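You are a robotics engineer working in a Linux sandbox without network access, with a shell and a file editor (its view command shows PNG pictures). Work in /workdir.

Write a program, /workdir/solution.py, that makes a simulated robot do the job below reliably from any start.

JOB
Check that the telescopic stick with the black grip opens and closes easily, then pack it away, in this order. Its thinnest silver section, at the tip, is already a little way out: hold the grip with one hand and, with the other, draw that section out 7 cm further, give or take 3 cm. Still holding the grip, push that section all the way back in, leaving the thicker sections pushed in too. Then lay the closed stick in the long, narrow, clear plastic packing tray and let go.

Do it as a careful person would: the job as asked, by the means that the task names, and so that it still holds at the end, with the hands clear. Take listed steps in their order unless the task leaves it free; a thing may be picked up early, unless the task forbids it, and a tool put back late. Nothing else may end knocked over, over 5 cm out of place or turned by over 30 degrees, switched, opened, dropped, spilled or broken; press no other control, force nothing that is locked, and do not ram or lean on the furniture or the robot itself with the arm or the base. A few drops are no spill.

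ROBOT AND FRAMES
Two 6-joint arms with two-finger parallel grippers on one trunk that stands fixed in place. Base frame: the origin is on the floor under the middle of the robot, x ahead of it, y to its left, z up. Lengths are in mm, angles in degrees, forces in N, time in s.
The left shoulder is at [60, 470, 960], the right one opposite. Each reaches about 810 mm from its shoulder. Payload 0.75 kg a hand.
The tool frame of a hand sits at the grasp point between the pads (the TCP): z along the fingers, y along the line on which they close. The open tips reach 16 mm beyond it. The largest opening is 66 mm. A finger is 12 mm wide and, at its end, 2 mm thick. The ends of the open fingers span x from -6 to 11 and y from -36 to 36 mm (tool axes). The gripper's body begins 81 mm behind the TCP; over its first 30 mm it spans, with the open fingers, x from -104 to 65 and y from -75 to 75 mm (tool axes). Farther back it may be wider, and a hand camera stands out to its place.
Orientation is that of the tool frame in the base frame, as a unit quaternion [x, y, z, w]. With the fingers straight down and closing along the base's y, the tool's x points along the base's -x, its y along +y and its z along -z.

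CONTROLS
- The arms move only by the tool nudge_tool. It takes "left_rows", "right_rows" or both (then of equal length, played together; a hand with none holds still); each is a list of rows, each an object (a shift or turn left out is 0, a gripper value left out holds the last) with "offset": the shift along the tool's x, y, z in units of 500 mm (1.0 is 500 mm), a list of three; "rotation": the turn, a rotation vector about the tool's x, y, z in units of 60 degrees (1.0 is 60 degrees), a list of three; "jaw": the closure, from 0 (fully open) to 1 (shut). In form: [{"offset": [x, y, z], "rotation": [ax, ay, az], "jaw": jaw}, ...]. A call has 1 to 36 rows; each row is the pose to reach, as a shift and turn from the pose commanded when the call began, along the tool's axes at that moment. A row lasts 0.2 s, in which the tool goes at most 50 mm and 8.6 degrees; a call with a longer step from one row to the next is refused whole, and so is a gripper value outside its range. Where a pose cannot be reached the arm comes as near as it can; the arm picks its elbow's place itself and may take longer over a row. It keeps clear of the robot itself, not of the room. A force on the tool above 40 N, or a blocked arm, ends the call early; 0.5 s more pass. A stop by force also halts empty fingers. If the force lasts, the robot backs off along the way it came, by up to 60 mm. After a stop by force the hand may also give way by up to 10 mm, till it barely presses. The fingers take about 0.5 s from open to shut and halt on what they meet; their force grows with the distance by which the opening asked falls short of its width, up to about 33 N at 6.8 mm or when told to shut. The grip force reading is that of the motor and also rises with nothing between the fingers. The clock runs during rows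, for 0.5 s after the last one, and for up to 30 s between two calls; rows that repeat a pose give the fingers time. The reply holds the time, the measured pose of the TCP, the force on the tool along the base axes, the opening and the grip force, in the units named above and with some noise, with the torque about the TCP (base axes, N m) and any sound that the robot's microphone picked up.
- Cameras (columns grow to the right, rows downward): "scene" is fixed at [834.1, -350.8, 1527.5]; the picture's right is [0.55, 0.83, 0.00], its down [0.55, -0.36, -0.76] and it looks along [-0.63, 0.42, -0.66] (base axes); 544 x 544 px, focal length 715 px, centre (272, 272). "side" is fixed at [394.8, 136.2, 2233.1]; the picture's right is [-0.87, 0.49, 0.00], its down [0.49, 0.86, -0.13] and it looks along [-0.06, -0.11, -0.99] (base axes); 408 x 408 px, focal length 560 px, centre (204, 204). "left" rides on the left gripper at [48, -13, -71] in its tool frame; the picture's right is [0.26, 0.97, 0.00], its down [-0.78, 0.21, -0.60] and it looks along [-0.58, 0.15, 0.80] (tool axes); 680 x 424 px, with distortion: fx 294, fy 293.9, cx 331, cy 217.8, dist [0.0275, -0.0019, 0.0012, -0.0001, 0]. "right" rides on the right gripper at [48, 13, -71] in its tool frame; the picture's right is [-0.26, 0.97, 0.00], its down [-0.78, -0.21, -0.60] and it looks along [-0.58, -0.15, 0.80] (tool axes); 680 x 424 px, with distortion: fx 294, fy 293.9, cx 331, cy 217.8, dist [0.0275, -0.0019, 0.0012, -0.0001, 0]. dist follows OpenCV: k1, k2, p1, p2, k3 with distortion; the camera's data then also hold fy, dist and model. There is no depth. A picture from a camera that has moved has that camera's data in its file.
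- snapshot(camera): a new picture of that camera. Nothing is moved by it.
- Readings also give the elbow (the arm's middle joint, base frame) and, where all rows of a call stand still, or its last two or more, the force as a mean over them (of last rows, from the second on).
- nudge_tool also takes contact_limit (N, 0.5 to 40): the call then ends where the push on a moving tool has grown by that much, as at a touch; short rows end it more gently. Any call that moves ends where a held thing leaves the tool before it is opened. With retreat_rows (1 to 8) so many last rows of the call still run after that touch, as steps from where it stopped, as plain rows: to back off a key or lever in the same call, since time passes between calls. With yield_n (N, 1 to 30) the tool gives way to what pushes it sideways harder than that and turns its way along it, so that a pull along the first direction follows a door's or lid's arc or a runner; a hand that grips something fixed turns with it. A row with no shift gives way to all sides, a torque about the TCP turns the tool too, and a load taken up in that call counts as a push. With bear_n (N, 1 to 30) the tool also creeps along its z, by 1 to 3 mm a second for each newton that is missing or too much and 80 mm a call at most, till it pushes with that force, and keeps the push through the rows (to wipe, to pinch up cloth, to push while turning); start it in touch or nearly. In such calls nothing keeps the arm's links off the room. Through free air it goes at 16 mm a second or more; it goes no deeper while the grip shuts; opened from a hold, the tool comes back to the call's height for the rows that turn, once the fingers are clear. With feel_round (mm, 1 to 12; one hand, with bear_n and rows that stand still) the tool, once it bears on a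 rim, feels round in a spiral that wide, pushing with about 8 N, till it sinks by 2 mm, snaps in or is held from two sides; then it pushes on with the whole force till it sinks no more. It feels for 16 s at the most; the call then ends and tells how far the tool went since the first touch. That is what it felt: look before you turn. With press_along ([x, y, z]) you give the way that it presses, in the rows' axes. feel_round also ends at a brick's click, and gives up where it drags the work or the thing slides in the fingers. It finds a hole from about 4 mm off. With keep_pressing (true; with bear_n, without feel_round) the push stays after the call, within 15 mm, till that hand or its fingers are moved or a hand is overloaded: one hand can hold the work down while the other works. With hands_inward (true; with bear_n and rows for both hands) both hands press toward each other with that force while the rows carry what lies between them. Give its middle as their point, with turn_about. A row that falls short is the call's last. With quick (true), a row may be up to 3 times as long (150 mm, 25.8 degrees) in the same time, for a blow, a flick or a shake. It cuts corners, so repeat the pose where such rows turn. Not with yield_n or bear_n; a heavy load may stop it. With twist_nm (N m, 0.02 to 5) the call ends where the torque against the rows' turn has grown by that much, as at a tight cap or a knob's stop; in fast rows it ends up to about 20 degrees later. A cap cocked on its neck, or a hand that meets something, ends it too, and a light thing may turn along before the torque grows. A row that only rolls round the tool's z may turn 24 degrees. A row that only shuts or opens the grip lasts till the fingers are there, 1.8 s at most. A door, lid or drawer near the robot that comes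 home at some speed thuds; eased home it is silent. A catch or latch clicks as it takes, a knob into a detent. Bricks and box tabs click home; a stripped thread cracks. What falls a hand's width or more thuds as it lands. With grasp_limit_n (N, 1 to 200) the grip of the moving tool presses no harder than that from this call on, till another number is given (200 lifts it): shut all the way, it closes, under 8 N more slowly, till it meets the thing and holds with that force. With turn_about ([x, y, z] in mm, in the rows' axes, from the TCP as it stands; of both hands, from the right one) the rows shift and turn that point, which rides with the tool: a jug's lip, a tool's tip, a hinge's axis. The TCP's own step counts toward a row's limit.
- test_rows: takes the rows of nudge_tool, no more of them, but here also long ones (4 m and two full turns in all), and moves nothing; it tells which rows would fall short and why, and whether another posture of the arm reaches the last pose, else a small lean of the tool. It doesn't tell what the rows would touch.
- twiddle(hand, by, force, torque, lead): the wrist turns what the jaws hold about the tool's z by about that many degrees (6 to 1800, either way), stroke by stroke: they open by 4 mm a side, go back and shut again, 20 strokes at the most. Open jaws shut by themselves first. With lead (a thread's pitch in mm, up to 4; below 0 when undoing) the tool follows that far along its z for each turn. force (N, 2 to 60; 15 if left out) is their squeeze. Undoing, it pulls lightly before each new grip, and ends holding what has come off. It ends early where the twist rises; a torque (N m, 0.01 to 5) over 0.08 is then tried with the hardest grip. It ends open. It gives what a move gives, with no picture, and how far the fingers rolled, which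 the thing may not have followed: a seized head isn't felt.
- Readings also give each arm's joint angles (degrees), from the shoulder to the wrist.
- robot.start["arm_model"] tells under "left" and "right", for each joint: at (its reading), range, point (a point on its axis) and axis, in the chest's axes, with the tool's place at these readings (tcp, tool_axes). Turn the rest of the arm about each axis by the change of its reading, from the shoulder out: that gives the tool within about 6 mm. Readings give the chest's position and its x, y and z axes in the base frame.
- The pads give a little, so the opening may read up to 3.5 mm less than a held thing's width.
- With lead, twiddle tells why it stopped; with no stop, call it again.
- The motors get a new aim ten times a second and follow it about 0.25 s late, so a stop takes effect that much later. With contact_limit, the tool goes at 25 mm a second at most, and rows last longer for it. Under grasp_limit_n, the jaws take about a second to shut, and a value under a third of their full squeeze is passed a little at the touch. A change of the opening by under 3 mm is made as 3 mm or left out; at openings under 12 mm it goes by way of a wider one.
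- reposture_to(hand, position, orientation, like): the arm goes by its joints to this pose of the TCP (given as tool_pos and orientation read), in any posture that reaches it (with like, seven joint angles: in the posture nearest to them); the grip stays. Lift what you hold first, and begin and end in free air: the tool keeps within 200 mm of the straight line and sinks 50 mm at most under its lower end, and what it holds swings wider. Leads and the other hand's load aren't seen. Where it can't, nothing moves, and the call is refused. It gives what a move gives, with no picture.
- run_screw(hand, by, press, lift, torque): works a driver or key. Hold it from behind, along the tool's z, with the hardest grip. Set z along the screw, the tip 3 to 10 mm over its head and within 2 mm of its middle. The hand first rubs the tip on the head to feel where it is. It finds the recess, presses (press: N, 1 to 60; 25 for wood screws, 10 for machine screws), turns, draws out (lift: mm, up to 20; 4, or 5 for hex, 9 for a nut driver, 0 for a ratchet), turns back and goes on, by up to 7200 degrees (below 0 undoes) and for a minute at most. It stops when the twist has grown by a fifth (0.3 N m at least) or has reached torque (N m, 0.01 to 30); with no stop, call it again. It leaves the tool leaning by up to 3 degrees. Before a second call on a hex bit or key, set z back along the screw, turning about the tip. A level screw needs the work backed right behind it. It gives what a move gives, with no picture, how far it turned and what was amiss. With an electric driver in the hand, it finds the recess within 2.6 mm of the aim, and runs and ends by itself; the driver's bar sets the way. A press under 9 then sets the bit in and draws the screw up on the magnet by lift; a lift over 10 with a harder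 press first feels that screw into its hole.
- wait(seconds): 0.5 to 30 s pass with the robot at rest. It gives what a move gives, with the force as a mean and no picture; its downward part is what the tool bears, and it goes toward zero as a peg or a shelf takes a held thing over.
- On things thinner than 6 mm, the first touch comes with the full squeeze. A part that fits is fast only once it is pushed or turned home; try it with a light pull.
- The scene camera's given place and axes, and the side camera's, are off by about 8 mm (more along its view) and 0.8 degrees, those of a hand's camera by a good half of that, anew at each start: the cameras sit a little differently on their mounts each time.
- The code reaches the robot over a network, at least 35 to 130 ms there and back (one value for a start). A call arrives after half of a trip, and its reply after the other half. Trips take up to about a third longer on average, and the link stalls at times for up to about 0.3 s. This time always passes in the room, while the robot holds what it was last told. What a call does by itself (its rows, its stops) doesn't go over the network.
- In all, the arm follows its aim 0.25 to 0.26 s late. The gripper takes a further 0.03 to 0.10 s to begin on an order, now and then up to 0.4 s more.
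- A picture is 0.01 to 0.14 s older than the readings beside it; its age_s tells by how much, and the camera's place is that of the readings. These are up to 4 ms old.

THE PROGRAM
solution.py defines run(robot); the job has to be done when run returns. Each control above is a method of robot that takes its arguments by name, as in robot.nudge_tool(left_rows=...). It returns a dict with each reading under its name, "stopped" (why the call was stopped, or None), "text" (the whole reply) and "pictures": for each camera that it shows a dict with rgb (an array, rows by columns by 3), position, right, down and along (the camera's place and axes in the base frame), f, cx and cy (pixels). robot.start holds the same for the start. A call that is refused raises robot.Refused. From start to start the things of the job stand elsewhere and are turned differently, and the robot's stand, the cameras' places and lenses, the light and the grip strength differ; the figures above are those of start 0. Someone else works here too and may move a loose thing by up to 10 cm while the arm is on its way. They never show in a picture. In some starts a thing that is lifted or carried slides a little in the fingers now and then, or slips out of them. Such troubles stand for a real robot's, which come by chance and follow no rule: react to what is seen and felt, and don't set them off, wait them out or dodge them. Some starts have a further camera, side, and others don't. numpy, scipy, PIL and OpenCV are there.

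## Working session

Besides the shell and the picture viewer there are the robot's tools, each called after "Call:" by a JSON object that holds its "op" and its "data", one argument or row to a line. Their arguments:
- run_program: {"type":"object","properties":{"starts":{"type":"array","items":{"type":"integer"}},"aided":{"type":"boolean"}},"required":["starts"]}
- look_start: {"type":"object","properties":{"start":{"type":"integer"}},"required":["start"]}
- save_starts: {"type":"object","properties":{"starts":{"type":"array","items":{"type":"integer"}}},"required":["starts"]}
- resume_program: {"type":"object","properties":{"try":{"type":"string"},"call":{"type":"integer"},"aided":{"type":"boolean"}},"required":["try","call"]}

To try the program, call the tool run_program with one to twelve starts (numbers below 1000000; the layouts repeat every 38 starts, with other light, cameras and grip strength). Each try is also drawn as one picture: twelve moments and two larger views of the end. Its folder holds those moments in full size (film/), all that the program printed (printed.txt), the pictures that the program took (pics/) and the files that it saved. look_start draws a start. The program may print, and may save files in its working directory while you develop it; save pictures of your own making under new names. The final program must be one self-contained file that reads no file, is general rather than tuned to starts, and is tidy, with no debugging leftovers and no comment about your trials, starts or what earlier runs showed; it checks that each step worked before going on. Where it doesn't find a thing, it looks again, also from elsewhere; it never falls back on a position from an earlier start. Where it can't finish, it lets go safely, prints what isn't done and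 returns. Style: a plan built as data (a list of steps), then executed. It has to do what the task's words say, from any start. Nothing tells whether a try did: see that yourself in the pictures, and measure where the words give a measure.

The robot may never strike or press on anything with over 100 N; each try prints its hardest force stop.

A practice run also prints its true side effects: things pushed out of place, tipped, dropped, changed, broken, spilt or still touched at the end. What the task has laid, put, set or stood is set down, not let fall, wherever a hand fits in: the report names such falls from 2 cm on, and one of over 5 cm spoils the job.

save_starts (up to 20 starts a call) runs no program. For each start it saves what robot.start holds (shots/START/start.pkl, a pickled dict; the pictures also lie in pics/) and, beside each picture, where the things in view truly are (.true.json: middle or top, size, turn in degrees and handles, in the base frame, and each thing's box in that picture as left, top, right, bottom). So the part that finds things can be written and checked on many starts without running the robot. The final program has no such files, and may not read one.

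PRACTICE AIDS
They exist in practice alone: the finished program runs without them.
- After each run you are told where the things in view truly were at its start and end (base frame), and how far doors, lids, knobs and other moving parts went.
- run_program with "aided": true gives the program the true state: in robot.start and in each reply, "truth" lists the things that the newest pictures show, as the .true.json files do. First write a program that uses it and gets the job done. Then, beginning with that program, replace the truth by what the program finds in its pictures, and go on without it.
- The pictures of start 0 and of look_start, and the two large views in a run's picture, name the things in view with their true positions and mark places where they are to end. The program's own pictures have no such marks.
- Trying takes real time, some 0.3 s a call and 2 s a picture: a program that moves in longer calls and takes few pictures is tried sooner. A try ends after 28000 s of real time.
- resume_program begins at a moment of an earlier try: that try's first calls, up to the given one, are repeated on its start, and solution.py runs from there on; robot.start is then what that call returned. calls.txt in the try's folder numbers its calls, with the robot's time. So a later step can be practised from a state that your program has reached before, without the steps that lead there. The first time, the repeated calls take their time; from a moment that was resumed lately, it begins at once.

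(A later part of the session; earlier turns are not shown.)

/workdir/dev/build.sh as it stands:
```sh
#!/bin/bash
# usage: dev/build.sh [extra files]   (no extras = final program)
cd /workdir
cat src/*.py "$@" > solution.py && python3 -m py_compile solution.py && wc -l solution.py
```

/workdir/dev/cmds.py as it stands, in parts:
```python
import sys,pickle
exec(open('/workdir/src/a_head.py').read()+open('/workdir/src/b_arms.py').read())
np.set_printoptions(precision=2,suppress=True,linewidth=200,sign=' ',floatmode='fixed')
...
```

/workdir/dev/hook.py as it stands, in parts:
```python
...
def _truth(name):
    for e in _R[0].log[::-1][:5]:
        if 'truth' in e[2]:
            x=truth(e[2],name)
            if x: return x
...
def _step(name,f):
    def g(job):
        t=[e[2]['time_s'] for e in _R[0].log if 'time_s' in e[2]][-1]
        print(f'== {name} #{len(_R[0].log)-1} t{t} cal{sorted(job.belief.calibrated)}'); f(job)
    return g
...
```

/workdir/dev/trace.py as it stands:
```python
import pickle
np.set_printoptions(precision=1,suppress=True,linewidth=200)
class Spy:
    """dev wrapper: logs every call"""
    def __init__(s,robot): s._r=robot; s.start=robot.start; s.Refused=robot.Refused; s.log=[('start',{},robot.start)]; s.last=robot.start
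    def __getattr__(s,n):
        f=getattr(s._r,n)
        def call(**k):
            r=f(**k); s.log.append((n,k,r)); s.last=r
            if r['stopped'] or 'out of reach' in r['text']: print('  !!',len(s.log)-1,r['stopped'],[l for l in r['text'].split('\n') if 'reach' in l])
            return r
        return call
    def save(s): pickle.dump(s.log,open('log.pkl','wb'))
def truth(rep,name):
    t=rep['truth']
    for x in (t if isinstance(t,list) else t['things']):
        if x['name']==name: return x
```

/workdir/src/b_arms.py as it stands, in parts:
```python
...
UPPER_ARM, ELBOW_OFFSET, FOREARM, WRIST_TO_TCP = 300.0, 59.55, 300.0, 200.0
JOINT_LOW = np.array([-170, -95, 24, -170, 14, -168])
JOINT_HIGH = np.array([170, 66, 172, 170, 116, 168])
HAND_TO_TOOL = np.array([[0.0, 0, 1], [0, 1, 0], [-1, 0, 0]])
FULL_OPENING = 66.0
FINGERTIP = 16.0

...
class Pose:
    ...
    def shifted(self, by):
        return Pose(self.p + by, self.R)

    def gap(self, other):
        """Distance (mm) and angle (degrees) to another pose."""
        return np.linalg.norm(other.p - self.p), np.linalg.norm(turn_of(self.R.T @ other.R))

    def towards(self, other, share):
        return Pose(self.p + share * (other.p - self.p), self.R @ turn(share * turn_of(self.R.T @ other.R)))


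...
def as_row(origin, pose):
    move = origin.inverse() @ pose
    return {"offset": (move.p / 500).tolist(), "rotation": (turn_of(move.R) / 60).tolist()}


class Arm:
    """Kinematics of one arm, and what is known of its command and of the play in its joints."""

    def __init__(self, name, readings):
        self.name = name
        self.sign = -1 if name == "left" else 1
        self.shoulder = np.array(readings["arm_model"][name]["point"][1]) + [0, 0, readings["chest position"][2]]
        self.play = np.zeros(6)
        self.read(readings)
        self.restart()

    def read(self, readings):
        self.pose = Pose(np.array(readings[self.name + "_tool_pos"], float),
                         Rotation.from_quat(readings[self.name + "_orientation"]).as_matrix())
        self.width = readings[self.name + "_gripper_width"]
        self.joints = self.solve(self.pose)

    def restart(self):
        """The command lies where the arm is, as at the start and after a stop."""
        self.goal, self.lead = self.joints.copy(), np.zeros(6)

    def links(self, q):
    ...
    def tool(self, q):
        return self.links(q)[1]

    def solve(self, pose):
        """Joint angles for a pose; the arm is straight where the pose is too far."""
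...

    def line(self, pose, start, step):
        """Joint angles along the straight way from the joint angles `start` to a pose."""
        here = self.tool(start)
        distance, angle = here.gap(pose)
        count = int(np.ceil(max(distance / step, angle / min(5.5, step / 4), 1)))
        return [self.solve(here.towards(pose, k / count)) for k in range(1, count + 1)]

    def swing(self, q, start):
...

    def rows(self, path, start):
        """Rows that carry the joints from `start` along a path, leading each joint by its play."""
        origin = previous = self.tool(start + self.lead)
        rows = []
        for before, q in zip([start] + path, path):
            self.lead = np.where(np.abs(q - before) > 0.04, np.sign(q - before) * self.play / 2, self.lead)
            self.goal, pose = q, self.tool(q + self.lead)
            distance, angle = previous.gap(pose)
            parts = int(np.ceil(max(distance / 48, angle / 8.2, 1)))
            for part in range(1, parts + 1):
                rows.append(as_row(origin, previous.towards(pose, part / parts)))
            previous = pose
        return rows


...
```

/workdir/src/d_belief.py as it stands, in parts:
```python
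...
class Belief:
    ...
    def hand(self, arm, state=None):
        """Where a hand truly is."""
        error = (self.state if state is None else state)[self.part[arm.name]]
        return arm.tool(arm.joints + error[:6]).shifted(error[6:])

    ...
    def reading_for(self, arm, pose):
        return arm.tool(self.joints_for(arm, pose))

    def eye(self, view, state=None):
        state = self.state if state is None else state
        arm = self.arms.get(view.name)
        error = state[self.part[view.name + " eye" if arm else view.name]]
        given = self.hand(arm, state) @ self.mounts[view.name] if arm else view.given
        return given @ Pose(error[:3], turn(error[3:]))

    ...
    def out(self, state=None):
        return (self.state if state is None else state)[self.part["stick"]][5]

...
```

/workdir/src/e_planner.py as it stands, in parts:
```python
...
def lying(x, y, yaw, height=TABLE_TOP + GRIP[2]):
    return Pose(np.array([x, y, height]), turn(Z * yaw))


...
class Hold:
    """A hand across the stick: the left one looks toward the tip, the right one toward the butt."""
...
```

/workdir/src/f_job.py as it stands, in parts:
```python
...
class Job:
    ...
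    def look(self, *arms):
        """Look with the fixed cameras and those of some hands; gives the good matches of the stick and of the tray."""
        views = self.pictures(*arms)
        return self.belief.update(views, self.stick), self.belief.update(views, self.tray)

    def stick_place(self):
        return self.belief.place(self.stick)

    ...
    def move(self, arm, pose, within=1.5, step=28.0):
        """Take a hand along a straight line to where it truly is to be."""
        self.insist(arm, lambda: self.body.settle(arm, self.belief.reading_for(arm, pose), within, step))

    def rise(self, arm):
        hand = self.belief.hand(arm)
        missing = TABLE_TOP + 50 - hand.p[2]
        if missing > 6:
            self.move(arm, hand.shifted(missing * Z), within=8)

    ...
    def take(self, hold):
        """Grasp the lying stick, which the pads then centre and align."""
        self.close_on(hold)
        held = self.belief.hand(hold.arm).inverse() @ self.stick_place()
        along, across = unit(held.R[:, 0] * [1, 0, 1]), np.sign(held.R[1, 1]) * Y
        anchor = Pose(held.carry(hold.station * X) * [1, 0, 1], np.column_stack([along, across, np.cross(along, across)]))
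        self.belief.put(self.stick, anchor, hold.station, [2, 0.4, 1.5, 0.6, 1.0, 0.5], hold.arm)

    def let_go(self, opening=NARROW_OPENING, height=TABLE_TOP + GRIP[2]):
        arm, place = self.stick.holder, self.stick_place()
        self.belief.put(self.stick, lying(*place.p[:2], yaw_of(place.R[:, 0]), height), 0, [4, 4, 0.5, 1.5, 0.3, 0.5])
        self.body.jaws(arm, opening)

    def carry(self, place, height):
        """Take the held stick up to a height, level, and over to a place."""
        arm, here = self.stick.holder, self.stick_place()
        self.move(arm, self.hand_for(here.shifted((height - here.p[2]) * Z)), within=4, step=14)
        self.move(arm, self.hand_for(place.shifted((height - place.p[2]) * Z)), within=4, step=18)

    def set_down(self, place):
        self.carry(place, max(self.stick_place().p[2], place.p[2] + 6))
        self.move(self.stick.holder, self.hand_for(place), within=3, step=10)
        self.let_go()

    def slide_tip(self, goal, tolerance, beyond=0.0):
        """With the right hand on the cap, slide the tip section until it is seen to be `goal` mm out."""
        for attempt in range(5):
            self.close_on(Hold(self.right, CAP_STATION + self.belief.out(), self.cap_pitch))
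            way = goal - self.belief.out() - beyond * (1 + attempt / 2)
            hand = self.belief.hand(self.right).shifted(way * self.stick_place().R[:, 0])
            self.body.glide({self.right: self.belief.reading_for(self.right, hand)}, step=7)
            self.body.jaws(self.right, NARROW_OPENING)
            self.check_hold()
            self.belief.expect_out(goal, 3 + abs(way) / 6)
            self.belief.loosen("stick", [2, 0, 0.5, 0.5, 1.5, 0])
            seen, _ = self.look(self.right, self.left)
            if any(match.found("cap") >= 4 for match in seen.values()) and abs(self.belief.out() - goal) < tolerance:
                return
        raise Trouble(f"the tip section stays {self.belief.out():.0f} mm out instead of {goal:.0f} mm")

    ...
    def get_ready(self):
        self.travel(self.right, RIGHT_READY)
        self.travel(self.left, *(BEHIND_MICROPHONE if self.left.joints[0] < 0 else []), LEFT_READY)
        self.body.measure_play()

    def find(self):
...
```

```bash
cd /workdir && python3 - <<'EOF'
s=open('src/b_arms.py').read()
s=s.replace('''    """Kinematics of one arm, and what is known of its command and of the play in its joints."""
''','''    """Kinematics of one arm, and the commands that get it to a pose in spite of the friction in its joints."""
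''')
s=s.replace('''        self.play = np.zeros(6)
        self.read(readings)
        self.restart()
''','''        self.play, self.lead = np.zeros(6), np.zeros(6)
        self.wary = False
        self.read(readings)
''')
s=s.replace('''        self.width = readings[self.name + "_gripper_width"]
''','''        self.width, self.force = readings[self.name + "_gripper_width"], np.array(readings[self.name + "_ft_force"])
''')
s=s.replace('''    def restart(self):
        """The command lies where the arm is, as at the start and after a stop."""
        self.goal, self.lead = self.joints.copy(), np.zeros(6)
''','''    def recover(self):
        """After a stop, the load on shoulder and elbow tells how far their commands lie off."""
        def wrist(q):
            return self.tool(q).carry(-WRIST_TO_TCP * Z)

        torques = np.array([wrist(self.joints + e) - wrist(self.joints) for e in np.eye(6)]) @ self.force / np.radians(1000)
        self.lead, self.wary = np.clip(-COMPLIANCE * torques, -self.play_at(self.joints) / 2, self.play_at(self.joints) / 2), True

    def play_at(self, q):
        """How far each joint's command can move before the joint does; this grows with the shoulder's load."""
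        return self.play * (1 + 0.8 * np.sin(np.radians(max(q[1], 0))))
''')
s=s.replace('''FULL_OPENING = 66.0
''','''COMPLIANCE = np.array([0, 0.4, 0.25, 0, 0, 0])     # degrees per N m
FULL_OPENING = 66.0
''')
i=s.index('    def rows(self, path, start):')
s=s[:i]+'''    def legs(self, path):
        """Where the arm is nearly straight, the friction of shoulder and elbow together reads as a collision.

        So in short moves, and in all moves once the arm has been stopped, they take turns, the lifting one first.
        """
        legs = [[self.joints]]
        take_turns = self.wary or abs(path[-1][1] - self.joints[1]) < 3
        for before, q in zip([self.joints] + path, path):
            change = q - before
            if take_turns and change[1] * change[2] < 0 and min(abs(change[1:3])) > 0.04 and q[2] < 58:
                count, lifting = int(np.ceil(abs(change[1]) / 2)), 1 if change[1] < 0 else 2
                lift = change[lifting] / count * (np.eye(6)[lifting] - np.eye(6)[4])
                for foot in before + np.outer(np.arange(count), change / count):
                    legs += [[foot, foot + lift], [foot + lift, foot + change / count]]
                legs.append([q])
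            else:
                legs[-1].append(q)
        return [leg for leg in legs if len(leg) > 1]

    def commands(self, legs):
        """The tool's commanded poses from the present one on: a moving joint is led by half its play, and then let rest."""
        joints = []
        for leg in legs:
            lead = np.zeros(6)
            for before, q in zip(leg, leg[1:]):
                lead = np.where(np.abs(q - before) > 0.04, np.sign(q - before) * self.play_at(q) / 2, lead)
                joints.append(q + lead)
            joints.append(joints[-1])
        poses = [self.tool(self.joints + self.lead)]
        for pose in map(self.tool, joints + [legs[-1][-1]]):
            previous = poses[-1]
            distance, angle = previous.gap(pose)
            parts = int(np.ceil(max(distance / 48, angle / 8.2, 1)))
            poses += [previous.towards(pose, part / parts) for part in range(1, parts + 1)]
        return poses


class Body:
    """Moves the two arms. Each motion gives the reason why it ended early, or None."""

    def __init__(self, robot):
        self.robot = robot
        self.left, self.right = Arm("left", robot.start), Arm("right", robot.start)
        self.arms = (self.left, self.right)

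    def other(self, arm):
        return self.right if arm is self.left else self.left

    def send(self, arm, rows):
        reply = self.robot.nudge_tool(**{arm.name + "_rows": rows})
        for each in self.arms:
            each.read(reply)
        stopped = reply["stopped"] or ("out of reach" if "out of reach" in reply["text"] else None)
        if stopped:
            arm.recover()
        return stopped

    def follow(self, arm, legs):
        poses, arm.lead = arm.commands(legs), np.zeros(6)
        for first in range(0, len(poses) - 1, 36):
            stopped = self.send(arm, [as_row(poses[first], pose) for pose in poses[first + 1:first + 37]])
            if stopped:
                return stopped
        return None

    def glide(self, arm, pose, step=28.0, straight=False):
        """Move a hand along a line."""
        path = arm.line(pose, step)
        if np.any(path[-1] < JOINT_LOW - 4) or np.any(path[-1] > JOINT_HIGH + 3):
            return "out of reach"
        return self.follow(arm, [[arm.joints] + path] if straight else arm.legs(path))

    def swing(self, arm, postures):
        """Turn the joints evenly through a list of postures."""
        path = [arm.joints]
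        for q in postures:
            path += arm.swing(np.array(q, float), path[-1])
        return self.follow(arm, arm.legs(path[1:]))

    def settle(self, arm, pose, within=1.5, step=28.0):
        """Go to a pose through free air, and correct until the readings are there."""
        for _ in range(5):
            stopped = self.glide(arm, pose, step)
            distance, angle = arm.pose.gap(pose)
            if stopped or (distance < within and angle < 0.45 * within):
                break
        return stopped

    def jaws(self, arm, opening):
        row = {"offset": [0, 0, 0], "rotation": [0, 0, 0], "jaw": float(np.clip(1 - opening / FULL_OPENING, 0, 1))}
        return self.send(arm, [row, row])

    def measure_play(self, arm):
        """Rock the joints to and fro: what a joint falls short on the way back is its play."""
        rock = np.array([1.5, -4.0, -3.0, 2.0, 2.5, 2.0])
        for way in (1, -1):
            start = arm.joints
            if self.follow(arm, [[start + way * rock * share for share in np.linspace(0, 1, 4)]]):
                return
        found = np.clip(np.abs(rock) - np.abs(arm.joints - start), 0.1, [0.6, 3.2, 1.6, 0.6, 1.0, 0.6])
        arm.play = np.ones(6)
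        arm.play, arm.lead = found / arm.play_at(arm.joints), -np.sign(rock) * found / 2
'''
s=s.replace('''    def line(self, pose, start, step):
        """Joint angles along the straight way from the joint angles `start` to a pose."""
        here = self.tool(start)
        distance, angle = here.gap(pose)
        count = int(np.ceil(max(distance / step, angle / min(5.5, step / 4), 1)))
        return [self.solve(here.towards(pose, k / count)) for k in range(1, count + 1)]
''','''    def line(self, pose, step):
        """Joint angles along the straight way to a pose."""
        distance, angle = self.pose.gap(pose)
        count = int(np.ceil(max(distance / step, angle / min(5.5, step / 4), 1)))
        return [self.solve(self.pose.towards(pose, k / count)) for k in range(1, count + 1)]
''')
open('src/b_arms.py','w').write(s)
s=open('src/f_job.py').read()
s=s.replace("self.body.glide({self.right: self.belief.reading_for(self.right, hand)}, step=7)","self.body.glide(self.right, self.belief.reading_for(self.right, hand), step=7, straight=True)")
s=s.replace("        self.body.measure_play()\n","        for arm in self.body.arms:\n            self.body.measure_play(arm)\n")
open('src/f_job.py','w').write(s)
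s=open('dev/hook.py').read()
s=s.replace('cal{sorted(job.belief.calibrated)}','cal{sorted(job.belief.calibrated)} "+(f"play {job.left.play_at(job.left.joints)} {job.right.play_at(job.right.joints)}" if name=="find" else "")+"'.replace('"+(','\'+(').replace(')+"',')+\''))
open('dev/hook.py','w').write(s)
s=open('dev/trace.py').read()
s=s.replace("print('  !!',len(s.log)-1,r['stopped'],","print('  !!',len(s.log)-1,(r['stopped'] or '')[11:75],")
open('dev/trace.py','w').write(s)
EOF
dev/build.sh dev/trace.py dev/hook.py
```

```text
1242 solution.py
```

Call:
{"op": "run_program", "data": {
  "starts": [8,2],
  "aided": true
}}

```text
start 8: the program ran to its end; ended at 128 s after 141 calls; force stops 0; side effects: none; picture: runs/010_start8/film.png
truly, at the start (base frame, mm): telescopic stick middle [456.0, 189.0, 940.0], turned -79.0 degrees; stick tip section middle [442.0, 113.0, 940.0], slid to 35.0 (shut 0.0, open 218.0); clear packing tray middle [542.0, 72.0, 937.0], turned 89.0 degrees; stick fourth section middle [452.0, 168.0, 940.0], slid to 0.0 (shut 0.0, open 218.0); stick third section middle [453.0, 172.0, 940.0], slid to 0.0 (shut 0.0, open 218.0); stick second section middle [454.0, 176.0, 940.0], slid to 0.0 (shut 0.0, open 218.0); stick first section middle [454.0, 180.0, 940.0], slid to 0.0 (shut 0.0, open 218.0); wrist cord middle [546.0, 331.0, 932.0]; zip case lid middle [512.0, 406.0, 945.0], turned to 167.3 degrees (shut 0.0, open 178.0); lid pocket cord middle [516.0, 407.0, 950.0]; white charging lead middle [495.0, 425.0, 940.0]; lid pocket cord middle [532.0, 409.0, 950.0]; lid pocket cord middle [545.0, 410.0, 950.0]; quick start card middle [546.0, 410.0, 943.0], turned 95.0 degrees; lid pocket cord middle [558.0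, 411.0, 950.0]; small white plug middle [553.0, 421.0, 944.0], turned 95.0 degrees
truly, at the end (base frame, mm): telescopic stick middle [547.0, 88.0, 945.0], turned 0.0 degrees; stick tip section middle [547.0, 46.0, 945.0], slid to 0.0 (shut 0.0, open 218.0); clear packing tray middle [543.0, 72.0, 937.0], turned 89.0 degrees; mirror tip middle [695.0, -125.0, 952.0], turned 68.0 degrees; magnet tip middle [710.0, -80.0, 956.0], turned 63.0 degrees; practice drain pipe middle [748.0, -440.0, 990.0], turned 90.0 degrees; stick fourth section middle [547.0, 67.0, 945.0], slid to 0.0 (shut 0.0, open 218.0); stick third section middle [547.0, 71.0, 945.0], slid to 0.0 (shut 0.0, open 218.0); stick second section middle [547.0, 75.0, 945.0], slid to 0.0 (shut 0.0, open 218.0); hook tip middle [695.0, -35.0, 960.0], turned 59.0 degrees; stick first section middle [547.0, 79.0, 945.0], slid to 0.0 (shut 0.0, open 218.0)
truly, parts that move: stick tip section slides from 0 (shut) to 218 (open) mm: 35 at the start, -0 to 94.8 on the way, 0 at the end; stick fourth section slides from 0 (shut) to 218 (open) mm: 0 at the start, 0 to 0.5 on the way, 0 at the end; stick third section slides from 0 (shut) to 218 (open) mm: 0 at the start, 0 to 0.5 on the way, 0 at the end; stick second section slides from 0 (shut) to 218 (open) mm: 0 at the start, 0 to 0.4 on the way, 0 at the end; stick first section slides from 0 (shut) to 218 (open) mm: 0 at the start, 0 to 0.4 on the way, 0 at the end; zip case lid turns from 0 (shut) to 178 (open) degrees: 167.3 at the start, 167.3 to 167.3 on the way, 167.3 at the end; camera power button slides from 0 (shut) to 2 (open) mm: -0 at the start, -0 to -0 on the way, -0 at the end; camera light button slides from 0 (shut) to 2 (open) mm: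 -0 at the start, -0 to -0 on the way, -0 at the end
The stick has been tried and lies in the tray.

start 2: the program ran to its end; ended at 246 s after 195 calls; force stops 0; side effects: stick is still touched; picture: runs/010_start2/film.png
truly, at the start (base frame, mm): telescopic stick middle [456.0, 88.0, 940.0], turned -79.0 degrees; stick tip section middle [442.0, 13.0, 940.0], slid to 35.0 (shut 0.0, open 218.0); clear packing tray middle [612.0, -89.0, 937.0], turned -92.0 degrees; stick fourth section middle [452.0, 68.0, 940.0], slid to 0.0 (shut 0.0, open 218.0); stick third section middle [453.0, 72.0, 940.0], slid to 0.0 (shut 0.0, open 218.0); stick second section middle [454.0, 76.0, 940.0], slid to 0.0 (shut 0.0, open 218.0); stick first section middle [454.0, 80.0, 940.0], slid to 0.0 (shut 0.0, open 218.0); microphone mute switch middle [319.0, 354.0, 1250.0], slid to 0.0 (shut 0.0, open 10.0); foam windscreen middle [248.0, 332.0, 1300.0], turned 72.0 degrees; microphone middle [286.0, 362.0, 1254.0], turned to 0.0 degrees (shut 0.0, open 25.0); wrist cord middle [546.0, 230.0, 932.0]; zip case lid middle [512.0, 305.0, 945.0], turned to 167.3 degrees (shut 0.0, open 178.0); lid pocket cord middle [516.0, 307.0, 950.0]; white charging lead middle [495.0, 325.0, 940.0]; lid pocket cord middle [532.0, 308.0, 950.0]; lid pocket cord middle [545.0, 310.0, 950.0]
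truly, at the end (base frame, mm): telescopic stick middle [620.0, -72.0, 958.0], turned -162.0 degrees; stick tip section middle [622.0, -114.0, 953.0], slid to 0.0 (shut 0.0, open 218.0); clear packing tray middle [649.0, -93.0, 937.0], turned -89.0 degrees; camera light button middle [680.0, 39.0, 956.0], slid to -0.0 (shut 0.0, open 2.0); wrist cord middle [586.0, 112.0, 941.0]; inspection camera middle [680.0, 39.0, 943.0], turned 97.0 degrees; camera power button middle [682.0, 22.0, 956.0], slid to -0.0 (shut 0.0, open 2.0); stick first section middle [621.0, -81.0, 957.0], slid to 0.1 (shut 0.0, open 218.0); stick second section middle [621.0, -85.0, 956.0], slid to 0.1 (shut 0.0, open 218.0); stick third section middle [621.0, -89.0, 956.0], slid to 0.1 (shut 0.0, open 218.0); stick fourth section middle [621.0, -93.0, 955.0], slid to 0.0 (shut 0.0, open 218.0); viewer power button middle [792.0, 66.0, 949.0], slid to -0.0 (shut 0.0, open 2.0); camera viewer middle [805.0, 15.0, 939.0], turned 85.0 degrees; hook tip middle [695.0, -135.0, 960.0], turned 59.0 degrees; viewer still button middle [821.0, 66.0, 949.0], slid to -0.0 (shut 0.0, open 2.0); cradle lead middle [762.0, 245.0, 933.0]
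truly, parts that move: stick tip section slides from 0 (shut) to 218 (open) mm: 35 at the start, -0 to 101.1 on the way, 0 at the end; stick fourth section slides from 0 (shut) to 218 (open) mm: 0 at the start, 0 to 0.7 on the way, 0 at the end; stick third section slides from 0 (shut) to 218 (open) mm: 0 at the start, 0 to 0.7 on the way, 0.1 at the end; stick second section slides from 0 (shut) to 218 (open) mm: 0 at the start, 0 to 0.7 on the way, 0.1 at the end; stick first section slides from 0 (shut) to 218 (open) mm: 0 at the start, 0 to 0.7 on the way, 0.1 at the end; microphone mute switch slides from 0 (shut) to 10 (open) mm: 0 at the start, 0 to 0 on the way, 0 at the end; microphone turns from 0 (shut) to 25 (open) degrees: 0 at the start, 0 to 0 on the way, 0 at the end; zip case lid turns from 0 (shut) to 178 (open) degrees: 167.3 at the start, 167.3 to 167.3 on the way, 167.3 at the end
Could not lay the stick in the tray: the left arm was stopped (out of reach).
Could not find the stick and the tray: the left arm was stopped (out of reach).
Could not find the stick and the tray: the left arm was stopped (out of reach).
Could not find the stick and the tray: the left arm was stopped (out of reach).
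Could not find the stick and the tray: the left arm was stopped (out of reach).
Could not find the stick and the tray: the left arm was stopped (out of reach).
Could not find the stick and the tray: the left arm was stopped (out of reach).
Could not find the stick and the tray: the left arm was stopped (out of reach).
Could not find the stick and the tray: the left arm was stopped (out of reach).
Not done: find the stick and the tray; bring the stick within reach of both hands; take the black grip in the left hand; hold the tip out to the right hand; draw the tip section out by 7 cm; push the tip section all the way in; lay the stick in the tray; see that the stick lies in the tray, and clear the hands away.
```

```bash
cd /workdir && grep -E 'move|== ' runs/010_start8/dbg.txt | cut -c1-130 | sed 's/move //'; echo; grep -v '^        ' runs/010_start2/dbg.txt | sed -n '/== grip/,$p' | cut -c1-150 | awk '/== pack/{p=1} p||!/ tray \[/' | head -90
```

```text
== ready #0 t0.0 cal[] 
== find #6 t15.5 cal[] play [0.1 2.7 0.4 0.5 0.1 0.1] [0.2 1.7 0.7 0.5 0.1 0.1]
== fetch #9 t18.6 cal[] 
   #12 right [434.1  68.5 983.3] miss[-0.9  0.6  0.5] 0.4deg n1 F[-16.8 -18.6  -8. ] elbow1160
   #17 right [433.6  67.8 962.3] miss[-0.5 -1.3 -2.1] 0.5deg n1 F[ -7.9 -10.1  -4.8] elbow1166
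   #21 right [433.7  67.6 948.3] miss[ 0.1  0.6 -0.9] 0.4deg n1 F[ 0.1  0.4 -1.6] elbow1167
   #26 right [434.3  68.7 953.5] miss[ 0.7 -0.   1.9] 0.4deg n1 F[ 5.3  7.3 -1. ] elbow1167
   #28 right [467.3 -84.2 953.5] miss[ 0.4 -1.8 -0.8] 0.3deg n2 F[ 6.6  4.  -2. ] elbow1221
   #29 right [467.3 -84.2 947.5] miss[-0.6  0.5  2.6] 0.4deg n1 F[-1.7 -1.7 -3.1] elbow1221
   #31 right [466.8 -83.1 980. ] miss[0.4 0.8 2.7] 0.7deg n1 F[10.1  7.   2.2] elbow1225
== grip #34 t44.3 cal['right'] 
   #39 left [466.9  72.3 984.1] miss[-0.1 -0.7  0.6] 0.2deg n2 F[-13.4  12.5  -9.2] elbow1196
   #44 left [468.   71.9 963.3] miss[-0.6 -1.2 -0.1] 0.2deg n1 F[ 1.2 -0.8 -1.9] elbow1192
   #48 left [468.   72.  949.4] miss[ 0.5 -0.1  1. ] 0.1deg n1 F[ 12.  -10.2   2.9] elbow1193
== offer #52 t62.3 cal['left', 'right'] 
   #54 left [468.5  71.9 972.6] miss[-0.3 -0.8 -1.4] 0.3deg n2 F[-0.5  0.  -5.3] elbow1193
   #55 left [472.3  71.9 972.6] miss[0.1 0.5 3.8] 0.5deg n1 F[-16.2  12.3 -10.9] elbow1189
== draw #59 t67.0 cal['left', 'right'] 
   #62 right [ 468.3 -159.  1011.2] miss[-0.   0.8 -1.6] 0.1deg n1 F[5.7 4.4 2.4] elbow1234
   #67 right [ 469.2 -159.3  991. ] miss[-0.9 -0.1  2.1] 0.1deg n1 F[-8.2 -5.  -4.9] elbow1233
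   #71 right [ 468.9 -159.3  977.3] miss[ 0.8  0.2 -0.7] 0.2deg n1 F[9.4 6.8 3.9] elbow1232
== push #81 t82.6 cal['left', 'right'] 
   #83 right [ 467.7 -222.   977.5] miss[0.1 1.4 0.2] 0.3deg n2 F[ 3.1  2.3 -0.5] elbow1245
   #95 right [ 471.1 -126.6  976.7] miss[ 0.5 -1.3 -0. ] 0.3deg n2 F[6.4 3.6 1.3] elbow1223
== pack #105 t99.7 cal['left', 'right'] 
   #106 right [ 471.3 -114.4 1011.9] miss[-0.4  0.8  0.8] 0.4deg n1 F[-0.2 -1.5 -1.2] elbow1218
   #112 left [473.8  73.3 978.1] miss[-0.2  0.1 -2. ] 0.3deg n1 F[-5.3  5.1 -6.7] elbow1189
   #114 left [543.2 120.5 977.9] miss[ 0.  -0.2 -0.2] 0.1deg n2 F[ 3.4 -1.2 -3.5] elbow1164
   #119 left [543.5 120.2 974.7] miss[-0.3 -0.4  0. ] 0.3deg n1 F[ 18.5 -11.2   3.4] elbow1163
   #129 left [543.6 119.6 964. ] miss[-0.9  0.3 -0.3] 0.2deg n2 F[-16.8  10.5 -10.4] elbow1166
   #135 left [544.6 118.9 980. ] miss[-0.8  0.8  6.1] 0.2deg n1 F[-14.7   8.6  -7.6] elbow1164
== check #135 t119.6 cal['left', 'right'] 

== grip #40 t54.6 cal['right'] 
 > #41 close_on left -120 p32
   #45 move left [490.1  89.9 983.6] miss[ 0.4 -1.1 -3.4] 0.6deg n1 F[14.6 -7.1  4.4] elbow1200
   #48 stick [468.5 -33.5 940.2] yaw-99.7 dip-0.0 out35.1 |T [462. -34. 941.] yaw170.0 tip76.3 dz0.0
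   #49 move left [489.7  90.  983.6] miss[-0.1  1.5 -0.4] 0.5deg n1 F[-6.6  3.2 -3.9] elbow1204
   #52 stick [468.6 -33.5 940.2] yaw-99.7 dip-0.0 out35.1 |T [462. -34. 941.] yaw170.0 tip76.3 dz0.0
   #54 move left [489.8  90.  962.7] miss[-1.   1.3  0.3] 0.3deg n1 F[-11.6   6.8  -4.7] elbow1203
   #57 stick [468.6 -33.4 940.2] yaw-99.7 dip-0.0 out35.0 |T [462. -34. 941.] yaw170.0 tip76.3 dz0.0
   #58 move left [489.8  90.1 948.7] miss[ 0.9 -0.8 -0.8] 0.5deg n1 F[-11.5   7.4  -5.4] elbow1200
   #61 stick [468.6 -33.3 940.3] yaw-99.7 dip-0.0 out35.0 |T [462. -34. 941.] yaw170.0 tip76.3 dz0.0
   width 20.0
== offer #62 t90.4 cal['left', 'right'] 
 > #62 carry [524.8 -33.8 963. ] 963.0
   #64 move left [491.4  88.7 971.3] miss[ 1.8 -1.5  0.5] 0.2deg n2 F[ 16.4 -10.1   2.7] elbow1201
   #65 move left [524.8  90.3 971.4] miss[-1.4  1.  -2.8] 0.2deg n1 F[ 8.4 -5.1 -1.4] elbow1192
   #69 stick [520.6 -32.1 951.2] yaw-91.0 dip3.9 out34.9 |T [514. -33. 951.] yaw-72.0 tip77.2 dz-5.0
== draw #69 t94.7 cal['left', 'right'] 
 > #69 slide_tip 104.67753070116082 10
 > #69 close_on right 196 p16
   #72 move right [ 516.8 -230.5  982.1] miss[ 1.4 -2.7 -2.9] 0.3deg n1 F[12.2  4.5  2. ] elbow1228
   #75 stick [520.3 -31.6 951.7] yaw-91.0 dip4.1 out34.9 |T [514. -33. 952.] yaw-73.0 tip76.3 dz-6.0
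   #79 move right [ 516.7 -230.1  960.7] miss[ 0.6  2.1 -1.1] 0.2deg n3 F[14.3  5.3  3.8] elbow1226
   #82 stick [520.2 -31.3 952.1] yaw-90.9 dip4.2 out34.9 |T [514. -32. 952.] yaw-73.0 tip77.2 dz-5.0
   #84 move right [ 517.  -230.   946.4] miss[0.4 0.4 0.8] 0.3deg n2 F[-2.4 -0.7  0. ] elbow1226
   #87 stick [520.1 -31.3 952.4] yaw-90.9 dip4.3 out35.0 |T [514. -32. 953.] yaw-73.0 tip77.3 dz-6.0
   width 13.0
   #94 stick [518.9 -34.2 955. ] yaw-90.7 dip3.9 out94.3 |T [513. -35. 955.] yaw-70.0 tip137.3 dz-9.0
 > #94 close_on right 255 p16
   #99 move right [ 515.6 -291.8  946.5] miss[-0.5  2.1  1.1] 0.5deg n5 F[ 1.6 -5.2  6.2] elbow1234
   #102 stick [519.6 -32.6 955.5] yaw-90.6 dip3.9 out94.2 |T [514. -34. 956.] yaw-74.0 tip137.4 dz-10.0
   #107 move right [ 516.8 -290.6  946.8] miss[-0.4  2.   0.5] 0.2deg n5 F[-1.4 -0.5 12.4] elbow1233
   #110 stick [519.8 -32.  955.9] yaw-90.5 dip4.0 out93.9 |T [514. -33. 956.] yaw-75.0 tip137.4 dz-10.0
   #115 move right [ 517.5 -289.9  946.8] miss[-1.1  1.9  0.7] 0.3deg n5 F[-10.4   2.   11.4] elbow1233
   #118 stick [520.  -31.7 956.3] yaw-90.5 dip4.0 out93.7 |T [514. -33. 956.] yaw-76.0 tip137.4 dz-10.0
   #122 move right [ 517.9 -289.6  947.2] miss[0.7 0.1 0.4] 0.5deg n4 F[-11.2   4.3   9.6] elbow1233
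   #125 stick [520.1 -31.3 956.5] yaw-90.5 dip4.0 out93.6 |T [514. -32. 957.] yaw-76.0 tip138.5 dz-11.0
   width 13.0
   #132 stick [521.2 -31.4 956.8] yaw-90.0 dip3.9 out101.6 |T [516. -33. 957.] yaw-76.0 tip145.4 dz-11.0
== push #132 t166.5 cal['left', 'right'] 
 > #132 slide_tip 0.0 1.5
 > #132 close_on right 263 p16
   #136 move right [ 521.3 -296.6  947.8] miss[-0.2  0.5  0.6] 0.4deg n4 F[  6.6 -13.1  17.8] elbow1232
   #139 stick [521.2 -31.4 957. ] yaw-90.0 dip3.9 out101.4 |T [516. -33. 957.] yaw-77.0 tip145.4 dz-11.0
   width 13.0
   #146 stick [519.2 -27.5 953.9] yaw-91.8 dip5.2 out-24.6 |T [514. -30. 954.] yaw-75.0 tip41.2 dz-4.0
 > #146 close_on right 136 p16
   #151 move right [ 515.  -166.6  950. ] miss[-2.6  1.7 -1.7] 0.4deg n5 F[-11.7  -5.6  -1.3] elbow1213
   #154 stick [519.  -28.3 954.2] yaw-91.7 dip5.3 out-25.1 |T [514. -31. 954.] yaw-75.0 tip41.2 dz-4.0
   #159 move right [ 514.9 -167.4  950.3] miss[-0.3 -0.5 -1.9] 0.4deg n5 F[-1.7 -0.9  1.6] elbow1212
   #162 stick [518.9 -28.7 954.1] yaw-91.6 dip5.4 out-25.0 |T [513. -31. 954.] yaw-75.0 tip42.2 dz-4.0
   width 15.7
   #169 stick [516.9 -32.3 954.5] yaw-91.3 dip5.7 out-1.1 |T [511. -35. 955.] yaw-76.0 tip41.3 dz-5.0
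== pack #169 t208.8 cal['left', 'right'] 
   #171 move right [ 510.4 -176.   982.2] miss[ 1.9 -0.3  3.1] 0.5deg n2 F[-4.8 -1.7 -1.6] elbow1220
   #176 stick [517.9 -31.7 954.8] yaw-91.2 dip5.8 out-0.7 |T [512. -34. 955.] yaw-76.0 tip42.3 dz-5.0
   #176 tray [618.1 -86.8 930. ] yaw-91.5 |T [612. -89. 937.] yaw-92.0
 > #176 carry [618.5 -70.8 942.9] 968.0
   #180 move left [520.8  92.5 989.7] miss[ 0.3 -2.5  0.1] 0.5deg n4 F[11.9 -7.   4.7] elbow1195
   #182 move left [618.2  55.2 976. ] miss[-2.5  0.3  1.1] 0.6deg n2 F[ 5.2 -4.8 -2.9] elbow1150
   #186 stick [624.6 -70.2 956.1] yaw-88.0 dip6.5 out-0.2 |T [619. -73. 956.] yaw-163.0 tip41.2 dz-4.0
   #186 tray [653.5 -89.5 930. ] yaw-89.0 |T [648. -93. 937.] yaw-89.0
Could not lay the stick in the tray: the left arm was stopped (out of reach).
== find #186 t230.2 cal['left', 'right'] play [0.3 3.1 0.4 0.3 0.6 0.2] [0.7 2.4 1.4 0.1 0.1 0.7]
 > #187 carry [624.6 -67.9 940.1] 957.7117055442028
   #188 move left [617.   58.4 979.7] miss[0.1 0.1 0.2] 0.0deg n1 F[ 5.  -4.  -1.9] elbow1150
Could not find the stick and the tray: the left arm was stopped (out of reach).
== find #188 t237.7 cal['left', 'right'] play [0.3 3.1 0.4 0.3 0.6 0.2] [0.4 1.6 0.9 0.1 0.1 0.5]
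 > #188 carry [624.7 -67.8 940.1] 957.9106847660926
   #189 move left [617.1  58.5 979.9] miss[-0.  -0.   0.2] 0.2deg n1 F[ 6.2 -4.2 -2.2] elbow1151
Could not find the stick and the tray: the left arm was stopped (out of reach).
== find #189 t238.9 cal['left', 'right'] play [0.3 3.1 0.4 0.3 0.6 0.2] [0.4 1.6 0.9 0.1 0.1 0.5]
 > #189 carry [624.9 -67.9 940.1] 958.391532586093
   #190 move left [617.1  58.5 980.1] miss[ 0.4 -0.2  0.3] 0.0deg n1 F[ 5.1 -4.2 -2.4] elbow1150
Could not find the stick and the tray: the left arm was stopped (out of reach).
== find #190 t240.1 cal['left', 'right'] play [0.3 3.1 0.4 0.3 0.6 0.2] [0.4 1.6 0.9 0.1 0.1 0.5]
 > #190 carry [625.3 -68.1 940.1] 958.6874168805217
   #191 move left [617.5  58.3 980.4] miss[0.  0.  0.1] 0.0deg n1 F[ 5.1 -3.9 -2.1] elbow1150
Could not find the stick and the tray: the left arm was stopped (out of reach).
== find #191 t241.3 cal['left', 'right'] play [0.3 3.1 0.4 0.3 0.6 0.2] [0.4 1.6 0.9 0.1 0.1 0.5]
 > #191 carry [625.3 -68.1 940.1] 958.787247962411
   #192 move left [617.5  58.3 980.5] miss[-0.   0.1  0.2] 0.0deg n1 F[ 4.9 -2.9 -2.4] elbow1150
Could not find the stick and the tray: the left arm was stopped (out of reach).
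== find #192 t242.6 cal['left', 'right'] play [0.3 3.1 0.4 0.3 0.6 0.2] [0.4 1.6 0.9 0.1 0.1 0.5]
 > #192 carry [625.3 -68.  940.1] 958.9870543087012
   #193 move left [617.5  58.4 980.7] miss[0.  0.  0.2] 0.0deg n1 F[ 4.7 -3.  -2.6] elbow1150
Could not find the stick and the tray: the left arm was stopped (out of reach).
== find #193 t243.8 cal['left', 'right'] play [0.3 3.1 0.4 0.3 0.6 0.2] [0.4 1.6 0.9 0.1 0.1 0.5]
 > #193 carry [625.3 -68.  940.1] 959.1867168281963
   #194 move left [617.5  58.4 980.9] miss[0.1 0.1 0.1] 0.0deg n1 F[ 5.1 -3.2 -1.8] elbow1150
Could not find the stick and the tray: the left arm was stopped (out of reach).
```

```bash
cd /workdir
cat > dev/e6.py <<'EOF'
def run(robot):
    _R[0]=robot=Spy(robot)
    import io,contextlib; out=[]
    try:
      with contextlib.redirect_stdout(io.StringIO()):
        j=Job(robot); j.get_ready(); j.find(); R=j.right
        j.take(Hold(R,90,20)); j.set_down(lying(j.stick_place().p[0],-150,-90)); j.rise(R); j.look(R)
        for st in (-90,-65,-45,-20,30,50,70):
            j.take(Hold(R,st,8)); h=j.belief.hand(R); F=robot.last['right_grasp_force']
            j.move(R,h.shifted(30*Z),within=4,step=14); rec=[]
            for w in (0,4,12):
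                if w: robot.wait(seconds=w)
                j.look(R); a=_truth('telescopic stick')['centre']; rec.append(f"{-np.degrees(np.arcsin(j.stick_place().R[2,0])):.1f}(z{a[2]:.0f})")
            out.append(f'station {st} F{F} w{R.width} dips {rec}')
            j.move(R,h,within=3,step=10); j.let_go(); j.rise(R); j.look(R)
    except Exception: traceback.print_exc()
    finally: robot.save(); print('\n'.join(out))
EOF
dev/build.sh dev/trace.py dev/hook.py dev/e6.py; python3 - <<'EOF'
import json
t=json.load(open('/workdir/shots/0/pics/000_scene.true.json'))
for x in (t if isinstance(t,list) else t['things']):
    if 'stick' in x['name'] or 'tray' in x['name'] or 'cord' in x['name']: print(x)
EOF
```

```text
1259 solution.py
{'name': 'telescopic stick', 'centre': [406.0, 138.0, 940.0], 'size': [20.0, 20.0, 272.0], 'yaw': -79.0, 'tilt': 90, 'foot_top_z': [930.0, 950.0], 'handles': [[418.0, 198.0, 940.0]], 'box': [324, 266, 527, 339]}
{'name': 'stick tip section', 'centre': [392.0, 63.0, 940.0], 'handles': [[369.0, -55.0, 940.0]], 'moves': 'slides', 'axis': [-0.19, -0.98, 0.0], 'now': 35.0, 'shut_open': [0.0, 218.0], 'box': [268, 332, 316, 354]}
{'name': 'clear packing tray', 'centre': [490.0, 5.0, 937.0], 'size': [330.0, 36.0, 15.0], 'yaw': -84.0, 'tilt': 0, 'foot_top_z': [930.0, 944.0], 'box': [255, 314, 500, 491]}
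{'name': 'stick fourth section', 'centre': [402.0, 118.0, 940.0], 'handles': [[378.0, -8.0, 940.0]], 'moves': 'slides', 'axis': [-0.19, -0.98, 0.0], 'now': 0.0, 'shut_open': [0.0, 218.0], 'box': [312, 331, 319, 340]}
{'name': 'stick third section', 'centre': [403.0, 122.0, 940.0], 'handles': [[379.0, -4.0, 940.0]], 'moves': 'slides', 'axis': [-0.19, -0.98, 0.0], 'now': 0.0, 'shut_open': [0.0, 218.0], 'box': [315, 329, 323, 340]}
{'name': 'stick second section', 'centre': [404.0, 126.0, 940.0], 'handles': [[379.0, 0.0, 940.0]], 'moves': 'slides', 'axis': [-0.19, -0.98, 0.0], 'now': 0.0, 'shut_open': [0.0, 218.0], 'box': [319, 328, 326, 340]}
{'name': 'stick first section', 'centre': [404.0, 130.0, 940.0], 'handles': [[380.0, 4.0, 940.0]], 'moves': 'slides', 'axis': [-0.19, -0.98, 0.0], 'now': 0.0, 'shut_open': [0.0, 218.0], 'box': [321, 326, 330, 339]}
{'name': 'wrist cord', 'centre': [496.0, 280.0, 932.0], 'corners': [[430.0, 278.0, 940.0], [565.0, 262.0, 932.0], [563.0, 270.0, 932.0], [435.0, 290.0, 933.0]], 'top_z': 940.0, 'box': [524, 269, 544, 287]}
{'name': 'lid pocket cord', 'centre': [466.0, 357.0, 950.0], 'corners': [[463.0, 393.0, 946.0], [470.0, 321.0, 955.0], [470.0, 321.0, 955.0], [463.0, 393.0, 946.0]], 'top_z': 955.0}
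{'name': 'lid pocket cord', 'centre': [482.0, 358.0, 950.0], 'corners': [[479.0, 394.0, 946.0], [485.0, 322.0, 955.0], [485.0, 322.0, 955.0], [479.0, 394.0, 946.0]], 'top_z': 955.0}
```

Call:
{"op": "run_program", "data": {
  "starts": [0],
  "aided": true
}}

```text
start 0: the program ran to its end; ended at 133 s after 98 calls; force stops 0; side effects: none; picture: runs/011_start0/film.png
truly, at the start (base frame, mm): telescopic stick middle [406.0, 138.0, 940.0], turned -79.0 degrees; stick tip section middle [392.0, 63.0, 940.0], slid to 35.0 (shut 0.0, open 218.0); clear packing tray middle [490.0, 5.0, 937.0], turned -84.0 degrees; stick fourth section middle [402.0, 118.0, 940.0], slid to 0.0 (shut 0.0, open 218.0); stick third section middle [403.0, 122.0, 940.0], slid to 0.0 (shut 0.0, open 218.0); stick second section middle [404.0, 126.0, 940.0], slid to 0.0 (shut 0.0, open 218.0); stick first section middle [404.0, 130.0, 940.0], slid to 0.0 (shut 0.0, open 218.0); foam windscreen middle [198.0, 382.0, 1300.0], turned 72.0 degrees; microphone middle [236.0, 412.0, 1254.0], turned to 0.0 degrees (shut 0.0, open 25.0); wrist cord middle [496.0, 280.0, 932.0]; zip case lid middle [462.0, 355.0, 945.0], turned to 167.3 degrees (shut 0.0, open 178.0); lid pocket cord middle [466.0, 357.0, 950.0]; white charging lead middle [445.0, 375.0, 940.0]; lid pocket cord middle [482.0, 358.0, 950.0]; camera light button middle [630.0, 89.0, 956.0], slid to -0.0 (shut 0.0, open 2.0); camera power button middle [632.0, 72.0, 956.0], slid to -0.0 (shut 0.0, open 2.0)
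truly, at the end (base frame, mm): telescopic stick middle [408.0, -155.0, 940.0], turned -1.0 degrees; stick tip section middle [409.0, -232.0, 940.0], slid to 35.0 (shut 0.0, open 218.0); clear packing tray middle [490.0, 5.0, 937.0], turned -84.0 degrees; stick first section middle [408.0, -164.0, 940.0], slid to 0.0 (shut 0.0, open 218.0); stick second section middle [408.0, -168.0, 940.0], slid to 0.0 (shut 0.0, open 218.0); stick third section middle [408.0, -172.0, 940.0], slid to 0.0 (shut 0.0, open 218.0); stick fourth section middle [408.0, -176.0, 940.0], slid to 0.0 (shut 0.0, open 218.0); wrist cord middle [411.0, 44.0, 932.0]; hook tip middle [645.0, -85.0, 960.0], turned 59.0 degrees; mirror tip middle [645.0, -175.0, 952.0], turned 68.0 degrees; magnet tip middle [660.0, -130.0, 956.0], turned 63.0 degrees; camera power button middle [632.0, 72.0, 956.0], slid to -0.0 (shut 0.0, open 2.0); inspection camera middle [630.0, 89.0, 943.0], turned 98.0 degrees; camera light button middle [630.0, 89.0, 956.0], slid to -0.0 (shut 0.0, open 2.0); steel parts dish middle [770.0, -85.0, 944.0], turned 90.0 degrees; camera viewer middle [755.0, 65.0, 939.0], turned 85.0 degrees
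truly, parts that move: stick tip section slides from 0 (shut) to 218 (open) mm: 35 at the start, 35 to 35 on the way, 35 at the end; stick fourth section slides from 0 (shut) to 218 (open) mm: 0 at the start, 0 to 0 on the way, 0 at the end; stick third section slides from 0 (shut) to 218 (open) mm: 0 at the start, 0 to 0 on the way, 0 at the end; stick second section slides from 0 (shut) to 218 (open) mm: 0 at the start, 0 to 0 on the way, 0 at the end; stick first section slides from 0 (shut) to 218 (open) mm: 0 at the start, 0 to 0 on the way, 0 at the end; microphone turns from 0 (shut) to 25 (open) degrees: 0 at the start, 0 to 0 on the way, 0 at the end; zip case lid turns from 0 (shut) to 178 (open) degrees: 167.3 at the start, 167.3 to 167.3 on the way, 167.3 at the end; camera light button slides from 0 (shut) to 2 (open) mm: -0 at the start, -0 to -0 on the way, -0 at the end
Traceback (most recent call last):
  File "solution.py", line 1251, in run
    j.take(Hold(R,st,8)); h=j.belief.hand(R); F=robot.last['right_grasp_force']
    ~~~~~~^^^^^^^^^^^^^^
  File "solution.py", line 1010, in take
    self.close_on(hold)
    ~~~~~~~~~~~~~^^^^^^
  File "solution.py", line 1217, in g
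    print(f' > #{len(_R[0].log)-1} {name}',*map(d,a)); r=f(self,*a,**k)
                                                         ~^^^^^^^^^^^^^
  File "solution.py", line 1002, in close_on
    self.reach(hold)
    ~~~~~~~~~~^^^^^^
  File "solution.py", line 994, in reach
    raise Trouble("the stick lies elsewhere than it was thought to", "fetch")
<run_path>.Trouble: the stick lies elsewhere than it was thought to
station -90 F32.7 w19.8 dips ['0.2(z968)', '0.6(z968)', '1.0(z969)']
```

```bash
cd /workdir && sed -i 's/with contextlib.redirect_stdout(io.StringIO()):/with contextlib.redirect_stdout(buf):/; s/out=\[\]/out=[]; buf=io.StringIO()/; s/finally: robot.save();/finally: open("dbg.txt","w").write(buf.getvalue()); robot.save();/' dev/e6.py && python3 - <<'EOF'
s=open('/workdir/dev/e6.py').read()
s=s.replace("for st in (-90,-65,-45,-20,30,50,70):","for st,p in ((-90,32),(-75,32),(-60,24),(-105,8),(50,32),(70,32),(90,16),(110,16)):")
s=s.replace("j.take(Hold(R,st,8));","""j.planner.pick_cost=lambda *a:0
            try: j.take(Hold(R,st,p))
            except Trouble as e: out.append(str(e)); j.take(Hold(R,st,p))
            """).replace("             h=j","            h=j").replace("station {st}","station {st} p{p}")
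open('/workdir/dev/e6.py','w').write(s)
EOF
cat dev/e6.py | sed -n 6,14p; dev/build.sh dev/trace.py dev/hook.py dev/e6.py; python3 - <<'EOF'
exec(open('/workdir/dev/load.py').read())
for r in ('009_start8','010_start2','011_start0'):
    log=pickle.load(open(f'/workdir/runs/{r}/log.pkl','rb')); print(r,[max(e[2].get(h+'_grasp_force',0) for e in log) for h in('left','right')])
EOF
```

```text
        j=Job(robot); j.get_ready(); j.find(); R=j.right
        j.take(Hold(R,90,20)); j.set_down(lying(j.stick_place().p[0],-150,-90)); j.rise(R); j.look(R)
        for st,p in ((-90,32),(-75,32),(-60,24),(-105,8),(50,32),(70,32),(90,16),(110,16)):
            j.planner.pick_cost=lambda *a:0
            try: j.take(Hold(R,st,p))
            except Trouble as e: out.append(str(e)); j.take(Hold(R,st,p))
            h=j.belief.hand(R); F=robot.last['right_grasp_force']
            j.move(R,h.shifted(30*Z),within=4,step=14); rec=[]
            for w in (0,4,12):
1262 solution.py
009_start8 [31.5, 31.6]
010_start2 [21.5, 21.7]
011_start0 [0.2, 33.4]
```

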